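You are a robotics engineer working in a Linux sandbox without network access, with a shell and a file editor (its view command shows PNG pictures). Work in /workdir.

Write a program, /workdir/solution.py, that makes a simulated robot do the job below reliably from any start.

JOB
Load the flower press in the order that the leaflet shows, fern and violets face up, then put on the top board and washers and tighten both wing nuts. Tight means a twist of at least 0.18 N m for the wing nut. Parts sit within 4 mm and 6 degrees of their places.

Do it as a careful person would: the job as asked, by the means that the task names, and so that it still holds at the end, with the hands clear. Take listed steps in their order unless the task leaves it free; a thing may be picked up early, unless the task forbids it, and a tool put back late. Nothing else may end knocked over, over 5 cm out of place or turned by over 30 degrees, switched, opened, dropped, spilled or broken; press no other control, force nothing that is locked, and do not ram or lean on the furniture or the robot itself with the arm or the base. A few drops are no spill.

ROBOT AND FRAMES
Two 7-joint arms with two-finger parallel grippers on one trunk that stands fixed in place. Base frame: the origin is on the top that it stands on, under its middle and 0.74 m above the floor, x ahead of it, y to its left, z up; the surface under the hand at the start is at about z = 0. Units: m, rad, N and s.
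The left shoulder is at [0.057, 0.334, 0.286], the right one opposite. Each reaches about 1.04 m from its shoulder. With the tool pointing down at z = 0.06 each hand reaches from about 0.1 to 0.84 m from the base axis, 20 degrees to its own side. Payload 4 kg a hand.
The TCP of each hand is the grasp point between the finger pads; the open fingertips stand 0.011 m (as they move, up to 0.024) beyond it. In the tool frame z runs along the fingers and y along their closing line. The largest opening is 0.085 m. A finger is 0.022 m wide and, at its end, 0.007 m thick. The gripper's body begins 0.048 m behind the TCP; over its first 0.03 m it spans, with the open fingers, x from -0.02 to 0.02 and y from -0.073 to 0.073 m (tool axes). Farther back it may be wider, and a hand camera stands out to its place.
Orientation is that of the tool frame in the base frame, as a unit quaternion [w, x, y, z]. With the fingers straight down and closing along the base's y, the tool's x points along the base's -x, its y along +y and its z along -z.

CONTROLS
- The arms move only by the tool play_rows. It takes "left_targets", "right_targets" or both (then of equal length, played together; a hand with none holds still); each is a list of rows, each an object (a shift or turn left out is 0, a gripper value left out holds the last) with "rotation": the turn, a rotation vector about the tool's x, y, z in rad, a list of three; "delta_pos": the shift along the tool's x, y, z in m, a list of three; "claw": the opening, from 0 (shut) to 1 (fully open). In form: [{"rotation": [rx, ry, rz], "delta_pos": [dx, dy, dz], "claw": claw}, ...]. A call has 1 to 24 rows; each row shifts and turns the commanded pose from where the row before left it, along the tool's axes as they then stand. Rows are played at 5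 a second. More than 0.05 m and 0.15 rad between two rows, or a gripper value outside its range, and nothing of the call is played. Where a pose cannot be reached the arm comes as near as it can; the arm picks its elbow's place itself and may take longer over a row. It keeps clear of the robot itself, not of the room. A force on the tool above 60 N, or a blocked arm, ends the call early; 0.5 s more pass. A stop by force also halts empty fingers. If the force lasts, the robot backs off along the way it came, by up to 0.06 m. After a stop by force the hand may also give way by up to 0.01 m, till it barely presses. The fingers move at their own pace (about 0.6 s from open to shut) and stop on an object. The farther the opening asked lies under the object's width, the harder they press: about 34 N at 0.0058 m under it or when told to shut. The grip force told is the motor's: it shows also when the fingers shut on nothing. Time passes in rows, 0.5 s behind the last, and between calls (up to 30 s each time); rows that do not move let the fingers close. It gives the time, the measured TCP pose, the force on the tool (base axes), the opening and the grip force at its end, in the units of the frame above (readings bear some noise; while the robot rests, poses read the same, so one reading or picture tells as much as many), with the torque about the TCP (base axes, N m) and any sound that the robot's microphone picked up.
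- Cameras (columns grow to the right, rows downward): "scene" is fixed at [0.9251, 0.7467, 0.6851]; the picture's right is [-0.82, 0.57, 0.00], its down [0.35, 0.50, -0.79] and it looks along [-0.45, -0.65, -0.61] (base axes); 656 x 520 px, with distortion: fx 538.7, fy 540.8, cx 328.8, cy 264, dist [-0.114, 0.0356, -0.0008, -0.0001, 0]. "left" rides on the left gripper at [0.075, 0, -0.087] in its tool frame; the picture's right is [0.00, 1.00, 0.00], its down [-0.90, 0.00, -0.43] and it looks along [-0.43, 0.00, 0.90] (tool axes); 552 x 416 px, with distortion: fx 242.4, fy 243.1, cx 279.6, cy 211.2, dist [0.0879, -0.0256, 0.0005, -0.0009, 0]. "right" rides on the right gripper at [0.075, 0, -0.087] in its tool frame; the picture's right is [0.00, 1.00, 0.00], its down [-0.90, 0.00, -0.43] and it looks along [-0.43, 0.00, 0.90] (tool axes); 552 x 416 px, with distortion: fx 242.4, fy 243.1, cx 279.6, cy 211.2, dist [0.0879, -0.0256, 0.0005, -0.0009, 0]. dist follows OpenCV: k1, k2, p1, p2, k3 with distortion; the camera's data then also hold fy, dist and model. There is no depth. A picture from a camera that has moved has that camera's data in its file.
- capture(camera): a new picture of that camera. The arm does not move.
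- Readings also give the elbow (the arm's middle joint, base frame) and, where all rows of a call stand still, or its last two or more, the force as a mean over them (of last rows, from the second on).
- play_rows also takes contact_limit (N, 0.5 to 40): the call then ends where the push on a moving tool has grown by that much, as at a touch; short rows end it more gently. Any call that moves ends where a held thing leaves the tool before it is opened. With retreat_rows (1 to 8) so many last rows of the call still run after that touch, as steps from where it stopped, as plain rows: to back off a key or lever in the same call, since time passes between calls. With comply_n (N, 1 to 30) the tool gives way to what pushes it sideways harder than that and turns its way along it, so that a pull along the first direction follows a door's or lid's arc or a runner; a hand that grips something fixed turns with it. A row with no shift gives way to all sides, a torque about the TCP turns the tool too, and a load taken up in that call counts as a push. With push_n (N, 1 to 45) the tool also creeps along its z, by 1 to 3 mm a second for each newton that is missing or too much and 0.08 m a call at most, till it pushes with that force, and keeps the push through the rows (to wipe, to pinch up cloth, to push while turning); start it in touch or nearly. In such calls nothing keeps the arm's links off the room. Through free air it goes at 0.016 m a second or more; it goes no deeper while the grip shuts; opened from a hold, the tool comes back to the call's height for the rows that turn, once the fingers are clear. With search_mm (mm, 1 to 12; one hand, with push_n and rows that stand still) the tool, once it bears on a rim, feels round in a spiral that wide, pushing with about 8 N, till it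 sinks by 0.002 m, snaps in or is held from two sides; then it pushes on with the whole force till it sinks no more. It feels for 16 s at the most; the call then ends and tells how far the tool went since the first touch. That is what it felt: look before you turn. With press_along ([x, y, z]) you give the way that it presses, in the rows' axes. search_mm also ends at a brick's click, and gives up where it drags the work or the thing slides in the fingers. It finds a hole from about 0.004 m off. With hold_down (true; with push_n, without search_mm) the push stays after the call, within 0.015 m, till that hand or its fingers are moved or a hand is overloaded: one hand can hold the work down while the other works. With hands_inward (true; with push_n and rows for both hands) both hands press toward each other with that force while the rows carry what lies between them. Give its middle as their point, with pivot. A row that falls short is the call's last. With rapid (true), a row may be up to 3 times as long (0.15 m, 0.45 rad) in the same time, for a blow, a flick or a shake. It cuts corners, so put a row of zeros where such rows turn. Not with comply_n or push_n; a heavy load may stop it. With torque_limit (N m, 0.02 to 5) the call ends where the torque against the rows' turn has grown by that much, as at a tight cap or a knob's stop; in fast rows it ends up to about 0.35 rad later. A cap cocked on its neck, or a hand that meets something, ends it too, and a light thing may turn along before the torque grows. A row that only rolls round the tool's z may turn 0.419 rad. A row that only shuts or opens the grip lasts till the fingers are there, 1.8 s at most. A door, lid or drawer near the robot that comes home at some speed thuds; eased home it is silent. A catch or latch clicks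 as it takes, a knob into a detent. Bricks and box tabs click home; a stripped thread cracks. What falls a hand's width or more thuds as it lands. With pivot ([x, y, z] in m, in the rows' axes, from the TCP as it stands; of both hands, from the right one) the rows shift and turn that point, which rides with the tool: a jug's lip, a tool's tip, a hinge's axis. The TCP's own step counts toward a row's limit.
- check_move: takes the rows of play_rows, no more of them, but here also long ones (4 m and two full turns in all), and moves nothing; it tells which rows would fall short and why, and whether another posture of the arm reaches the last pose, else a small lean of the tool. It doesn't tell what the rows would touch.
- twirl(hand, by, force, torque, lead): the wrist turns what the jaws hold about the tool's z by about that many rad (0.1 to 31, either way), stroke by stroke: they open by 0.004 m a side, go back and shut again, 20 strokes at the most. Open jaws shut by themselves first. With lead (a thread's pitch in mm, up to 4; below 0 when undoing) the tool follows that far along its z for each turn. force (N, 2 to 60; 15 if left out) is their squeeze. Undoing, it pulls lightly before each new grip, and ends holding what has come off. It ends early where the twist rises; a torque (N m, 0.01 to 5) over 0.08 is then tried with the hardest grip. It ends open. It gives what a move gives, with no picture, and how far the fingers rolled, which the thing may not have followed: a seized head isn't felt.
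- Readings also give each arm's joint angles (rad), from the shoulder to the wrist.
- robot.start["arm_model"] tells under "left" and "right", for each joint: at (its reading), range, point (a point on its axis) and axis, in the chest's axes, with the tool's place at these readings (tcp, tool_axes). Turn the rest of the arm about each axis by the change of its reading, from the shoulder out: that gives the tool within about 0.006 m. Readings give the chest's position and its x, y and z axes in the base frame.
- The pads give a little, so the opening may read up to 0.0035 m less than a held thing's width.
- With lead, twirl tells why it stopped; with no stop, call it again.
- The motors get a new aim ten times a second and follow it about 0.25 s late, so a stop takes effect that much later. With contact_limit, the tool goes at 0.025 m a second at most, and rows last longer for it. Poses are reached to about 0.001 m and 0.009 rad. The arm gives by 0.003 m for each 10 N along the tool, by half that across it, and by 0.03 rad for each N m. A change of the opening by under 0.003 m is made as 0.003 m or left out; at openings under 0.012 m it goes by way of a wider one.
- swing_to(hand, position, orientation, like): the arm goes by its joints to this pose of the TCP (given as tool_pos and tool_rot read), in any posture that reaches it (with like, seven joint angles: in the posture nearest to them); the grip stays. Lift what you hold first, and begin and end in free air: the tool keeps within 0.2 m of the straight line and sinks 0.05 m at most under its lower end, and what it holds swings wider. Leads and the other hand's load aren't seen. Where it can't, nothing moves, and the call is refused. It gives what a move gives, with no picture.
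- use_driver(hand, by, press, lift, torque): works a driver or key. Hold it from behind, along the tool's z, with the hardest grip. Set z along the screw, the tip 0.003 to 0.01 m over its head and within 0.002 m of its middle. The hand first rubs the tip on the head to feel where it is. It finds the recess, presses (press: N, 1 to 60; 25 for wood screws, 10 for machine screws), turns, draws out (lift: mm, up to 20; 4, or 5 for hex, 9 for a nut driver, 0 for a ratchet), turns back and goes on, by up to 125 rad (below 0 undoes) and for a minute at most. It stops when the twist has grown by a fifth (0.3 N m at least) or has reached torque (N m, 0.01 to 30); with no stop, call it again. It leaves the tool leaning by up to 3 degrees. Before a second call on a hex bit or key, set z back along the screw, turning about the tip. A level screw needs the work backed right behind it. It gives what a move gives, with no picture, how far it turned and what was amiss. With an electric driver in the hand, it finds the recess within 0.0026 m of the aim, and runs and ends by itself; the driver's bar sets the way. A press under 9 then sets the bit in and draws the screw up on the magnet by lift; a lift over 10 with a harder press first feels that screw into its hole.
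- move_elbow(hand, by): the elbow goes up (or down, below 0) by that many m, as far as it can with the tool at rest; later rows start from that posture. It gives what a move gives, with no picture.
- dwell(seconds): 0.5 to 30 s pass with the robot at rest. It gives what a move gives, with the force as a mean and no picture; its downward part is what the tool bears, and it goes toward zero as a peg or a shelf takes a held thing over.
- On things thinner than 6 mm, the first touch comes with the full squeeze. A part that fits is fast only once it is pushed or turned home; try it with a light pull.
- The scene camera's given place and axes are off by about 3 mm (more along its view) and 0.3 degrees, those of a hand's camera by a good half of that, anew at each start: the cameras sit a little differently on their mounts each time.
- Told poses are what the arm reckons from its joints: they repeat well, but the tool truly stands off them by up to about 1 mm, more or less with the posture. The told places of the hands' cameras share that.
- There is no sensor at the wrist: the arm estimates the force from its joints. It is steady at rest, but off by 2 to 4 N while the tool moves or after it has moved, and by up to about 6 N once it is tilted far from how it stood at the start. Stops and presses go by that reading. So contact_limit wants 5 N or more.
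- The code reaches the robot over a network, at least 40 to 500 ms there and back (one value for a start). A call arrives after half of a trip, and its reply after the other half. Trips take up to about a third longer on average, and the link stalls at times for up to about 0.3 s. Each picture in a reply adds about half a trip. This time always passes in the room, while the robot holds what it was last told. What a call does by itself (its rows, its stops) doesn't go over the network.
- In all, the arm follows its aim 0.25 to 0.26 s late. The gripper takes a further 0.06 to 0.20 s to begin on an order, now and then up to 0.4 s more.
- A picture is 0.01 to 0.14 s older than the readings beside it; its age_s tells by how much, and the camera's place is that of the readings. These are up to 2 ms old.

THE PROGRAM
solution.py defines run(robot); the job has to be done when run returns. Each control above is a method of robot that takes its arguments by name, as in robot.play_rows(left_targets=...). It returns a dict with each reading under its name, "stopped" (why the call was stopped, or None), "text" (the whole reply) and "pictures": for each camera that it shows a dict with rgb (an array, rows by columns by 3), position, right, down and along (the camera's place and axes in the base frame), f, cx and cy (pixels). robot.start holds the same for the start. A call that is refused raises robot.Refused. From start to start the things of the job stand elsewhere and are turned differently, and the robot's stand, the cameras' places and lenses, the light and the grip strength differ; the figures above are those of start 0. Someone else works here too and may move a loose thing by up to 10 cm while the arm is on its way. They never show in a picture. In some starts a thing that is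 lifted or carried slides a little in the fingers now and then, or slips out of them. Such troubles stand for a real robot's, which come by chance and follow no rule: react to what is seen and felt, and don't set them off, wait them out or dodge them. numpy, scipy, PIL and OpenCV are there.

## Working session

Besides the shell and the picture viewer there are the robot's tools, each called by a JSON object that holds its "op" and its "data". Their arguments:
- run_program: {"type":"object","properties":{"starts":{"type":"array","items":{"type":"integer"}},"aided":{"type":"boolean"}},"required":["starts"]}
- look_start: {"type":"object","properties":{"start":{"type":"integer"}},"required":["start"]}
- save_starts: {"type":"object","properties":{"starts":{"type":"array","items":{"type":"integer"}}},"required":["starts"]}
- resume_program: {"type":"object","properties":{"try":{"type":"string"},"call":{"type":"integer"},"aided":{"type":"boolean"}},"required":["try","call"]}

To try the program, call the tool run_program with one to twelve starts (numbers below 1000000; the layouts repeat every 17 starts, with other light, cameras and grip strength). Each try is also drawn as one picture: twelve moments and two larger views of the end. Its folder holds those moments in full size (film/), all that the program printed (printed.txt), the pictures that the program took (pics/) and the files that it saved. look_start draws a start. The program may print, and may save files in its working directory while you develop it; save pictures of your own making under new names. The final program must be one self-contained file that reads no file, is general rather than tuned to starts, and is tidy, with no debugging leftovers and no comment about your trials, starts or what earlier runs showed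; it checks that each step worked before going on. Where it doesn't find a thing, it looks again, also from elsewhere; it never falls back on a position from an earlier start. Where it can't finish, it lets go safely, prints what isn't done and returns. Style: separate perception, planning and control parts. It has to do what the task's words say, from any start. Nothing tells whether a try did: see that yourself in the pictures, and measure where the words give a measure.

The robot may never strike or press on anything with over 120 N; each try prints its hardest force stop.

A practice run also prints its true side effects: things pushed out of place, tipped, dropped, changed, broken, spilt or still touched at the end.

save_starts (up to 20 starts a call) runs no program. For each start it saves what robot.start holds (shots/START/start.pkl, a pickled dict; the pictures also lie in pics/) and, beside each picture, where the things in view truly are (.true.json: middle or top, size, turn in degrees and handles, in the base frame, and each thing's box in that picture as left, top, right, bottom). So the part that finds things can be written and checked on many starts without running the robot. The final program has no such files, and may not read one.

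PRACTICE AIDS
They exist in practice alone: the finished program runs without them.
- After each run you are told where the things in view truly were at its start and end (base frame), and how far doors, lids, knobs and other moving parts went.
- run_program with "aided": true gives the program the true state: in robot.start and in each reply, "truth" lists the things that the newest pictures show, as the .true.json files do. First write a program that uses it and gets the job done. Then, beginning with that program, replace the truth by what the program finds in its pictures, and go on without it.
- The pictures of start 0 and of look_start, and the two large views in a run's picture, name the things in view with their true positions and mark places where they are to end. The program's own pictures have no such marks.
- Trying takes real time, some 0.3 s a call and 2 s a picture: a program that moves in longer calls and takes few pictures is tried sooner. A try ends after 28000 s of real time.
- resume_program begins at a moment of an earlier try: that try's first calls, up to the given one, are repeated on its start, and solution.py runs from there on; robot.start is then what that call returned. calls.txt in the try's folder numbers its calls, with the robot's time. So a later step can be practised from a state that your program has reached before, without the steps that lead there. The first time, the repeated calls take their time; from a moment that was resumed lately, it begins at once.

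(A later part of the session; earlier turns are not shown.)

```bash
cd /workdir && wc -l src/*.py dev/*.py && cat src/00_common.py src/20_planning.py
```

```text
   177 src/00_common.py
   464 src/10_perception.py
   187 src/11_brass.py
   303 src/20_planning.py
   255 src/21_grasps.py
   346 src/30_control.py
   234 src/40_scout.py
   293 src/41_skills.py
   158 src/42_job.py
    15 dev/chk1.py
     7 dev/chk2.py
    11 dev/chk3.py
    46 dev/col.py
     6 dev/ed.py
    56 dev/env.py
    49 dev/exp1.py
    33 dev/exp2.py
    21 dev/exp3.py
    40 dev/exp4.py
     9 dev/exp5.py
     8 dev/h1.py
    11 dev/h2.py
    11 dev/h3.py
    21 dev/h4.py
     5 dev/h5.py
    23 dev/kin.py
    16 dev/leaf.py
    13 dev/leaf2.py
   110 dev/lib0.py
    12 dev/lint.py
     3 dev/mkstate.py
   177 dev/mock.py
    10 dev/mont.py
    16 dev/pairs.py
     8 dev/pl.py
     8 dev/q.py
    33 dev/sheet.py
     2 dev/state.py
    11 dev/t1.py
    20 dev/t2.py
    14 dev/t3.py
    31 dev/t4.py
    16 dev/t5.py
    17 dev/t6.py
     7 dev/tab.py
     6 dev/tab2.py
   100 dev/trace.py
     6 dev/truth.py
    19 dev/u1.py
    24 dev/u2.py
    10 dev/u3.py
    14 dev/u4.py
    15 dev/u5.py
     9 dev/u6.py
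    10 dev/v1.py
    15 dev/v2.py
     8 dev/v3.py
    26 dev/v4.py
    14 dev/v5.py
    13 dev/v6.py
    14 dev/w1.py
    16 dev/w2.py
    39 dev/w3.py
    10 dev/w4.py
    16 dev/w5.py
     9 dev/w6.py
  3706 total
"""Load a flower press as its leaflet shows and tighten both wing nuts.

The file has four parts: perception (pictures to poses), planning (reach, clearance, routes and
grasps), control (arm motions) and the job, which strings them together and checks every step.

Lengths are in metres and angles in radians. A tool pose is the vector (x, y, z, yaw, pitch, roll):
with all angles zero the fingers point straight down and the hand's camera is on the robot's side of
them; a positive pitch lifts that camera.
"""
import copy
import itertools
from contextlib import suppress
from dataclasses import dataclass, field
from functools import cache, cached_property

import cv2
import numpy as np
from scipy import ndimage
from scipy.optimize import least_squares, linear_sum_assignment, minimize
from scipy.spatial.transform import Rotation

# ======================================================================================
# Dimensions and small helpers
# ======================================================================================

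BASE_SIZE = (0.196, 0.076, 0.020)
STUD_OFFSET = 0.072                 # from the middle of the press to each stud
STUD_RADIUS, STUD_TOP = 0.003, 0.064
RACK_SIZE = (0.260, 0.316, 0.006)   # the plate; its rails run along the second axis
RAIL_TOP, RAIL_WIDTH, RAIL_SPACING = 0.014, 0.010, 0.090
RAILS_MIDDLE = 0.026                # from the middle of the plate
PEG_COLLAR = 0.0142                 # the height at which a washer lies on its peg
LEAFLET_WIDTH, LEAFLET_LENGTH, LEAFLET_LEAN = 0.42, 0.305, np.radians(30)
LAYER_SIZE = {"vent card": (0.172, 0.050, 0.003),
              "fern blotter": (0.172, 0.050, 0.002),
              "violet blotter": (0.172, 0.050, 0.002),
              "cover blotter": (0.172, 0.050, 0.002),
              "top board": (0.196, 0.054, 0.012)}
LAYER_COUNT = {"vent card": 3, "cover blotter": 2, "fern blotter": 1, "violet blotter": 1, "top board": 1}
SETTLING = 0.0001                   # a stacked layer adds this much less than its thickness
FULL_STACK = sum((LAYER_SIZE[kind][2] - SETTLING) * count for kind, count in LAYER_COUNT.items())
WASHER_RADIUS, WASHER_BORE, WASHER_THICKNESS = 0.009, 0.0033, 0.0016
HUB_RADIUS, HUB_HEIGHT, NUT_BORE = 0.007, 0.010, 0.003
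NUT_SPAN, NUT_HEIGHT, WING_THICKNESS = 0.036, 0.019, 0.003
WING_OUTLINE = np.array([(5.7, 1.8), (12.2, 4.3), (18.0, 12.0), (17.8, 17.0), (14.3, 19.0),
                         (9.3, 16.2), (5.7, 9.7)]) / 1000     # (out from the axis, up from the foot)
WING_TIP_HEIGHT = 0.0145            # middle of the flat on a wing's tip
FREE_RUN = 0.007                    # a nut slides this far onto its stud before the thread takes

SIDES = {"left": 1, "right": -1}
MAX_GAP = 0.085
PAD_HALF_WIDTH = 0.011
CAMERA_OFFSET = np.array([0.0751, 0.0, -0.0875])
CAMERA_AXIS = np.array([-0.4302, 0.0, 0.9027])
UP = np.array([0.0, 0.0, 1.0])


class Trouble(Exception):
    """A step did not work out; the caller may look again and retry it."""


class NoWay(Trouble):
    """An arm cannot get to a pose; it has not moved."""


class NotThere(Trouble):
    """A closer look does not show the thing that was expected."""


class BadGrip(Trouble):
    """A held thing does not sit in the fingers as it should."""


def wrap(angle, period=2 * np.pi):
    return (angle + period / 2) % period - period / 2


def unit(vector):
    return vector / np.maximum(np.linalg.norm(vector, axis=-1, keepdims=True), 1e-12)


def heading(angle):
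    return np.array([np.cos(angle), np.sin(angle), 0.0])


def turn(rotation_vector):
    return cv2.Rodrigues(np.asarray(rotation_vector, float))[0]


def turn_z(angle):
    c, s = np.cos(angle), np.sin(angle)
    return np.array([[c, -s, 0.0], [s, c, 0.0], [0.0, 0.0, 1.0]])


def tool_axes(pose):
    """The tool's x, y and z as columns, for one pose or for an array of poses."""
    return Rotation.from_euler("ZYX", np.asarray(pose, float)[..., 3:] + [0, np.pi, 0]).as_matrix()


def tool_pose(position, axes, near_yaw=0.0):
    """The inverse of tool_axes, with the yaw on the branch nearest to near_yaw."""
    yaw, pitch, roll = Rotation.from_matrix(axes @ np.diag([-1.0, 1.0, -1.0])).as_euler("ZYX")
    return np.array([*position, near_yaw + wrap(yaw - near_yaw), pitch, -roll])


def shifted(pose, shift):
    return np.concatenate([pose[:3] + shift, pose[3:]])


def raised(pose, height):
    return shifted(pose, height * UP)


def backed(pose, distance):
    """This pose, drawn back along the fingers."""
    return shifted(pose, -distance * tool_axes(pose)[:, 2])


def fingertip_depth(gap):
    """How far the fingertips stand beyond the TCP at this opening."""
    return np.interp(gap, [0.0, 0.017, 0.036, 0.050, 0.064, 0.075, 0.085],
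                     [0.0240, 0.0242, 0.0229, 0.0210, 0.0178, 0.0145, 0.0108])


@dataclass(eq=False)
class Body:
    """The pose of a thing: a point of it and its axes (as columns)."""
    position: np.ndarray
    axes: np.ndarray
    kind: str = ""
    score: float = 0.0

    @classmethod
    def level(cls, x, y, z, yaw, kind="", score=0.0):
        return cls(np.array([x, y, z], float), turn_z(yaw), kind, score)

    @property
    def yaw(self):
        return np.arctan2(self.axes[1, 0], self.axes[0, 0])

    @property
    def tilt(self):
        return np.arccos(np.clip(self.axes[2, 2], -1, 1))

    def to_world(self, points):
        return self.position + np.asarray(points, float) @ self.axes.T

    def to_local(self, points):
        return (np.asarray(points, float) - self.position) @ self.axes

    def moved(self, shift, rotation_vector):
        """This pose after a shift and a turn, both given in its own axes."""
        return Body(self.to_world(shift), self.axes @ turn(rotation_vector), self.kind, self.score)

    def seen_from(self, frame):
        return Body(frame.to_local(self.position), frame.axes.T @ self.axes, self.kind, self.score)

    def carried_by(self, frame):
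        return Body(frame.to_world(self.position), frame.axes @ self.axes, self.kind, self.score)


TOOL_IN_CAMERA = Body(np.zeros(3), np.eye(3)).seen_from(
    Body(CAMERA_OFFSET, np.column_stack([[0, 1, 0], np.cross(CAMERA_AXIS, [0, 1, 0]), CAMERA_AXIS])))


def apart(a, b):
    return np.linalg.norm((a.position - b.position)[:2])


def tool_frame(pose):
    return Body(np.array(pose[:3]), tool_axes(pose))


def pose_for(held, target):
    """The tool pose that brings a held thing, given in tool axes, to target."""
    axes = target.axes @ held.axes.T
    return tool_pose(target.position - axes @ held.position, axes)


# ======================================================================================
# Planning: what the arms can reach, what they would touch, and the way between two poses
# ======================================================================================

UPPER_ARM, FOREARM, HAND_LENGTH = 0.421, 0.3145, 0.3095
REACH_RANGE = (0.262, 0.712)        # shoulder to wrist
WRIST_BEND_RANGE = (0.30, 1.95)
ROLL_OVERRUN = 0.35                 # the elbow's swing adds this much to the last joint's range
ROW_SHIFT, ROW_TURN = 0.045, 0.14
TRAVEL_HEIGHT = 0.115
HIGH_TRAVEL = 0.36


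def shoulder(side):
    return np.array([0.058, 0.333 * side, 0.286])


def hand_spheres(gap):
    """Spheres (x, y, z, radius) round the hand in tool axes; the first four are the fingers."""
    tip = fingertip_depth(gap)
    spheres = [(0, s * (gap / 2 + 0.003), tip - back, 0.012) for s in (1, -1) for back in (0.010, 0.030)]
    for s in (1, -1):
        spheres += [(0, s * (gap / 2 + 0.012), -0.035, 0.021), (0, s * (0.036 + 0.2 * gap), -0.062, 0.022),
                    (-0.039, s * 0.012, -0.096, 0.021), (0.060, s * 0.027, -0.153, 0.024)]
    spheres += [(0.080, 0, -0.099, 0.021), (0, 0, -0.100, 0.041), (0, 0, -0.135, 0.041)]
    spheres += [(0, 0, -back, 0.047) for back in (0.18, 0.22, 0.265, HAND_LENGTH)]
    return np.array(spheres)


def reference_posture(side, poses):
    """Elbow, wrist, reach, wrist bend and hand roll for these poses, with the elbow straight up."""
    axes = tool_axes(poses)
    along = axes[:, :, 2]
    wrist = poses[:, :3] - HAND_LENGTH * along
    reach = np.linalg.norm(wrist - shoulder(side), axis=1)
    out = unit(wrist - shoulder(side))
    span = np.clip(reach, 0.11, UPPER_ARM + FOREARM - 1e-4)
    ahead = (UPPER_ARM ** 2 - FOREARM ** 2 + span ** 2) / (2 * span)
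    above = np.sqrt(np.maximum(UPPER_ARM ** 2 - ahead ** 2, 0))
    elbow = shoulder(side) + out * ahead[:, None] + unit(UP - out * out[:, 2:]) * above[:, None]
    forearm = unit(wrist - elbow)
    bend = np.arccos(np.clip(np.sum(forearm * along, axis=1), -1, 1))
    hinge = unit(np.cross(forearm, along))
    roll = side * np.arctan2(-np.sum(np.cross(hinge, axes[:, :, 1]) * along, axis=1),
                             np.sum(hinge * axes[:, :, 1], axis=1))
    return elbow, wrist, reach, bend, roll


def reach_strain(side, pose):
    """A cost that grows where the arm is nearly stretched out or folded up."""
    reach = reference_posture(side, pose[None])[2][0]
    return 400 * max(0.0, reach - 0.66, 0.32 - reach)


def capsule_distance(points, a, b, radius):
    share = np.clip((points - a) @ (b - a) / max((b - a) @ (b - a), 1e-12), 0, 1)
    return np.linalg.norm(points - a - share[..., None] * (b - a), axis=-1) - radius


def box_distance(points, body, half_size):
    excess = np.abs(body.to_local(points)) - half_size
    return np.linalg.norm(np.maximum(excess, 0), axis=-1) + np.minimum(excess.max(axis=-1), 0)


def leaflet_distance(points, leaflet):
    """Distance to the wedge that the leaning leaflet and its foot take up."""
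    on_sheet = leaflet.to_local(points)
    back = -(points - leaflet.position) @ unit(leaflet.axes[:, 2] * [1, 1, 0])
    across = np.abs(on_sheet[..., 0]) - LEAFLET_WIDTH / 2
    profile = np.maximum.reduce([on_sheet[..., 2], on_sheet[..., 1] - LEAFLET_LENGTH, -back, back - 0.195,
                                 points[..., 2] - LEAFLET_LENGTH * np.cos(LEAFLET_LEAN)])
    return np.hypot(np.maximum(across, 0), np.maximum(profile, 0)) + np.minimum(np.maximum(across, profile), 0)


@dataclass
class Layout:
    """What is known of the table, as far as the hands have to keep clear of it."""
    press: Body = None
    leaflet: Body = None
    racks: list = field(default_factory=list)
    layers: list = field(default_factory=list)      # those that still lie about
    stack: list = field(default_factory=list)       # the kinds of those on the press
    fitted: list = field(default_factory=list)      # (kind, end) of the brass parts on the studs
    pegs: list = field(default_factory=list)        # the tops of the washers' pegs
    floor: float = 0.0                              # the hands stay above this height

    @property
    def stack_top(self):
        return BASE_SIZE[2] + sum(LAYER_SIZE[kind][2] - SETTLING for kind in self.stack)

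    @property
    def top_of_press(self):
        if not self.stack:
            return self.press
        return Body.level(*self.press.position[:2], self.stack_top, self.press.yaw, self.stack[-1])

    def seat(self, kind, underside, end=None, turned=0.0):
        """The pose of a layer over both studs, or of a brass part over the one at that end."""
        if kind in LAYER_SIZE:
            return Body.level(*self.press.position[:2], underside + LAYER_SIZE[kind][2], self.press.yaw + turned, kind)
        return Body.level(*studs_of(self.press)[end][:2], underside, self.press.yaw + turned, kind)

    def free_ends(self, kind):
        return [end for end in (0, 1) if (kind, end) not in self.fitted]

    def note_if_seated(self, thing):
        """Notes a thing that has been found in its place on the press. Returns whether it is there."""
        if thing.kind in LAYER_SIZE:
            offsets = thing.seen_from(self.seat(thing.kind, self.stack_top))
            seated = np.abs(offsets.position).max() < 0.005 and abs(offsets.axes[0, 0]) > np.cos(0.06)
            self.stack += [thing.kind] * int(seated)
            return seated
        ends = [end for end in (0, 1) if thing.tilt < 0.3 and apart(thing, self.seat(thing.kind, 0.0, end)) < 0.005]
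        self.fitted += [(thing.kind, end) for end in ends]
        return bool(ends)

    def space_of(self, kind, end):
        """The corners of the space that a washer or a wing nut takes up on a stud, however it is turned."""
        foot = ring(WASHER_RADIUS + 0.001, self.stack_top - STUD_TOP + WASHER_THICKNESS / 2)
        wings = [ring(NUT_SPAN / 2 + 0.001, height - FREE_RUN) for height in (NUT_HEIGHT, 0.005)]
        return studs_of(self.press)[end] + np.vstack([foot, *wings * (kind == "wing nut")])

    def fitted_spaces(self):
        return [self.space_of(kind, end) for kind, end in self.fitted]

    def overhang(self, point):
        """How far a point lies outside the part of the table that the racks and the press mark out."""
        corners = np.vstack([corners_of(box) for box in (*self.racks, self.press)])[:, :2].astype(np.float32)
        return -cv2.pointPolygonTest(cv2.convexHull(corners), tuple(point[:2]), True)

    def settled(self, part, eye):
        """A brass part as seen from eye, put level if it nearly is, and moved along the ray onto what bears it."""
        part = Body(part.position, turn_z(part.yaw) if part.tilt < 0.15 else part.axes, part.kind, part.score)
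        corners = corners_of(part)
        gaps = [(corners[:, 2] - self.ground_height(corners)).min()]
        gaps += [part.position[2] - PEG_COLLAR] * (part.kind == "washer")
        gap, ray = min(gaps, key=abs), middle_of(part) - eye
        part.position = part.position - ray * gap / ray[2] * (abs(gap) < 0.0035)
        return part

    def ground_height(self, points, but=None):
        """The height of what lies under these points, but for one layer."""
        boxes = [(rack, RACK_SIZE) for rack in self.racks] + [(self.press, BASE_SIZE)]
        boxes += [(rack.moved([RAILS_MIDDLE + side * RAIL_SPACING / 2, 0, RAIL_TOP - RACK_SIZE[2]], np.zeros(3)),
                   (RAIL_WIDTH, RACK_SIZE[1])) for rack in self.racks for side in (1, -1)]
        boxes += [(layer, LAYER_SIZE[layer.kind]) for layer in self.layers if layer is not but]
        boxes += [(self.top_of_press, BOX_SIZE[self.top_of_press.kind])]
        boxes += [(Body(top, np.eye(3)), (0.011, 0.011)) for top in [*self.pegs, *studs_of(self.press)]]
        boxes += [(Body.level(*space.mean(axis=0)[:2], space[:, 2].max(), 0), np.ptp(space, axis=0))
                  for space in self.fitted_spaces()]
        height = np.zeros(points.shape[:-1])
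        for box, size in boxes:
            over = (np.abs(box.to_local(points)[..., :2]) < np.array(size[:2]) / 2 + 0.0008).all(axis=-1)
            height = np.maximum(height, over * box.position[2])
        return height


@dataclass
class Planner:
    """Plans for one arm, with the other arm standing still."""
    side: int
    layout: Layout
    other_arm: list = field(default_factory=list)   # capsules (end, end, radius)
    gap: float = MAX_GAP
    load: Body = None                               # a carried layer, in tool axes

    def clearance(self, poses, at_work=False):
        """For each pose, the room that is left beyond the safety margins; negative is too near.

        At work, the fingers are meant to be among the things on the table and are not checked.
        """
        poses = np.atleast_2d(poses)
        spheres = hand_spheres(self.gap)
        if self.load:
            along = np.linspace(-1, 1, 4) * (LAYER_SIZE[self.load.kind][0] / 2 - 0.018) + self.load.position[0]
            spheres = np.vstack([[(x, 0, 0.012, 0.032) for x in along], spheres])
        fingers = 8 if self.load else 4
        hand = poses[:, None, :3] + np.einsum("nij,kj->nki", tool_axes(poses), spheres[:, :3])
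        elbow, wrist = reference_posture(self.side, poses)[:2]
        root = shoulder(self.side)
        links = [wrist + share * (elbow - wrist) for share in (0.2, 0.4, 0.6, 0.8, 1.0)]
        links += [elbow + share * (root - elbow) for share in (0.25, 0.5)]
        points = np.concatenate([hand, np.stack(links, axis=1)], axis=1)
        radii = np.concatenate([spheres[:, 3], np.full(len(links), 0.047)])

        room = np.full(points.shape[:2], np.inf)
        fixed = [(np.array([-0.01, 0, 0.0]), np.array([-0.01, 0, 0.06]), 0.058),
                 (np.array([-0.01, 0, 0.0]), np.array([-0.10, 0, 0.9]), 0.03)]
        for a, b, radius in fixed + self.other_arm:
            room = np.minimum(room, capsule_distance(points, a, b, radius) - 0.012)
        own = np.minimum(capsule_distance(hand, root * [1, 1, 0], root, 0.048),
                         [capsule_distance(h, root, e, 0.047) for h, e in zip(hand, elbow)])
        room[:, :len(spheres)] = np.minimum(room[:, :len(spheres)], own - 0.012)
        if self.layout.leaflet is not None:
            room = np.minimum(room, leaflet_distance(points, self.layout.leaflet) - 0.014)
        low = self.low_things(points) - 0.004
        low[:, :fingers if at_work else fingers - 4] = np.inf
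        return (np.minimum(room, low) - radii).min(axis=1)

    def low_things(self, points):
        layout = self.layout
        distance = points[..., 2] - layout.floor
        for rack in layout.racks:
            distance = np.minimum(distance, box_distance(points, rack, [RACK_SIZE[0] / 2, RACK_SIZE[1] / 2, 0.008]))
        for layer in layout.layers:
            distance = np.minimum(distance, box_distance(points, layer, np.array(LAYER_SIZE[layer.kind]) * [0.5, 0.5, 0]))
        if layout.press is not None:
            distance = np.minimum(distance, box_distance(points, layout.press, [0.098, 0.038, 0.030]))
            for stud in studs_of(layout.press):
                distance = np.minimum(distance, capsule_distance(points, stud - 0.02 * UP, stud, 0.012))
        return distance

    def in_reach(self, poses):
        _, _, reach, bend, _ = reference_posture(self.side, np.atleast_2d(poses))
        return ((reach > REACH_RANGE[0]) & (reach < REACH_RANGE[1])
                & (bend > WRIST_BEND_RANGE[0]) & (bend < WRIST_BEND_RANGE[1]))

    def allows(self, poses, at_work=False):
        """Whether the arm can take all these poses."""
        return bool(self.in_reach(poses).all() and self.clearance(poses, at_work).min() > 0)

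    def effort(self, start, roll, goals):
        """About how many rows it takes from start, where the hand's roll is roll, through these goals.

        The roll runs from 0 to a full turn, which is the last joint's range.
        """
        rolls = reference_posture(self.side, np.array(goals))[4] % (2 * np.pi)
        legs = np.diff([start, *goals], axis=0)
        swings = np.hypot(np.diff(rolls, prepend=roll), legs[:, 4])
        cramped = max(0.0, np.abs(rolls - np.pi).max() - 2.5)
        return np.maximum(np.linalg.norm(legs[:, :3], axis=1) / ROW_SHIFT, swings / ROW_TURN).sum() + 25 * cramped

    def passable(self, waypoints, roll, slack):
        poses = path_poses(waypoints, 0.025, 0.15)
        _, _, reach, bend, rolls = reference_posture(self.side, poses)
        rolls = np.unwrap(rolls)
        rolls += 2 * np.pi * np.round((roll - rolls[0]) / (2 * np.pi))
        limit = max(np.pi + ROLL_OVERRUN, abs(rolls[0] - np.pi) + 0.2)
        if np.abs(rolls - np.pi).max() > limit or abs(rolls[-1] - np.pi) > np.pi + ROLL_OVERRUN:
            return False
        if reach.min() < min(REACH_RANGE[0], reach[0]) - 0.005 or reach.max() > max(REACH_RANGE[1], reach[0]) + 0.005:
            return False
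        if bend.min() < min(WRIST_BEND_RANGE[0], bend[0]) - 0.05 or bend.max() > WRIST_BEND_RANGE[1] + 0.05:
            return False
        return self.clearance(poses).min() > slack

    def routes(self, start, roll, goal):
        """Yields free ways from start to goal as lists of waypoints, the quickest first."""
        slack = min(0.0, self.clearance(np.array([start, goal])).min() - 0.001)
        root = shoulder(self.side)
        options = []
        for winding in (-1, 0, 1):
            end = goal.copy()
            end[3] = start[3] + wrap(goal[3] - start[3]) + 2 * np.pi * winding
            bearing = [np.arctan2(*(pose[:2] - root[:2])[::-1]) for pose in (start, end)]
            end_roll = roll + self.side * (end[3] - start[3] - wrap(bearing[1] - bearing[0]))
            if abs(end_roll - np.pi) > np.pi + 1.6:
                continue
            cramped = 25 * max(0.0, abs(end_roll - np.pi) - 2.5)
            ways = [[]]
            for height in (TRAVEL_HEIGHT, 0.2, HIGH_TRAVEL):
                ways.append([raised(pose, max(0.0, height - pose[2])) for pose in (start, end)])
            level = max(start[2], end[2], TRAVEL_HEIGHT)
            for x, y, z in itertools.product((0.3, 0.42, 0.55), (-0.36, -0.18, 0.0, 0.18, 0.36), (level, HIGH_TRAVEL)):
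                if np.hypot(x - root[0], y - root[1]) < 0.66:
                    early, late = np.array([x, y, z, start[3], 0, 0]), np.array([x, y, z, end[3], 0, 0])
                    ways += [[(early + late) / 2], [early], [late], [early, late]]
                    ways.append([raised(start, z - start[2]), (early + late) / 2, raised(end, z - end[2])])
            options += [(path_rows([start, *way, end]) + cramped + 2 * len(way), [start, *way, end]) for way in ways]
        for _, waypoints in sorted(options, key=lambda option: option[0]):
            if self.passable(waypoints, roll, slack):
                yield waypoints[1:]


def studs_of(press):
    """The tops of both studs; the press's own point is the middle of its base's top."""
    return press.to_world([[s * STUD_OFFSET, 0, STUD_TOP - BASE_SIZE[2]] for s in (-1, 1)])


def leg_rows(a, b, shift=ROW_SHIFT, swing=ROW_TURN):
    tilting = np.abs(b[4:] - a[4:]).sum()
    return max(np.linalg.norm(b[:3] - a[:3]) / shift, np.hypot(b[3] - a[3], tilting) / swing)


def path_rows(waypoints):
    return sum(leg_rows(a, b) for a, b in zip(waypoints, waypoints[1:]))


def path_poses(waypoints, shift=ROW_SHIFT, swing=ROW_TURN):
    """The waypoints with evenly spaced poses between them."""
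    poses = [waypoints[0][None]]
    for a, b in zip(waypoints, waypoints[1:]):
        steps = int(np.ceil(leg_rows(a, b, shift, swing) - 1e-6))
        poses.append(np.linspace(a, b, steps + 1)[1:])
    return np.vstack(poses)


def viewpoint(target, distance, yaw, pitch):
    """The tool pose at which the hand's camera looks at target from that distance."""
    pose = np.array([0, 0, 0, yaw, pitch, 0.0])
    return shifted(pose, target - tool_axes(pose) @ (CAMERA_OFFSET + distance * CAMERA_AXIS))
```

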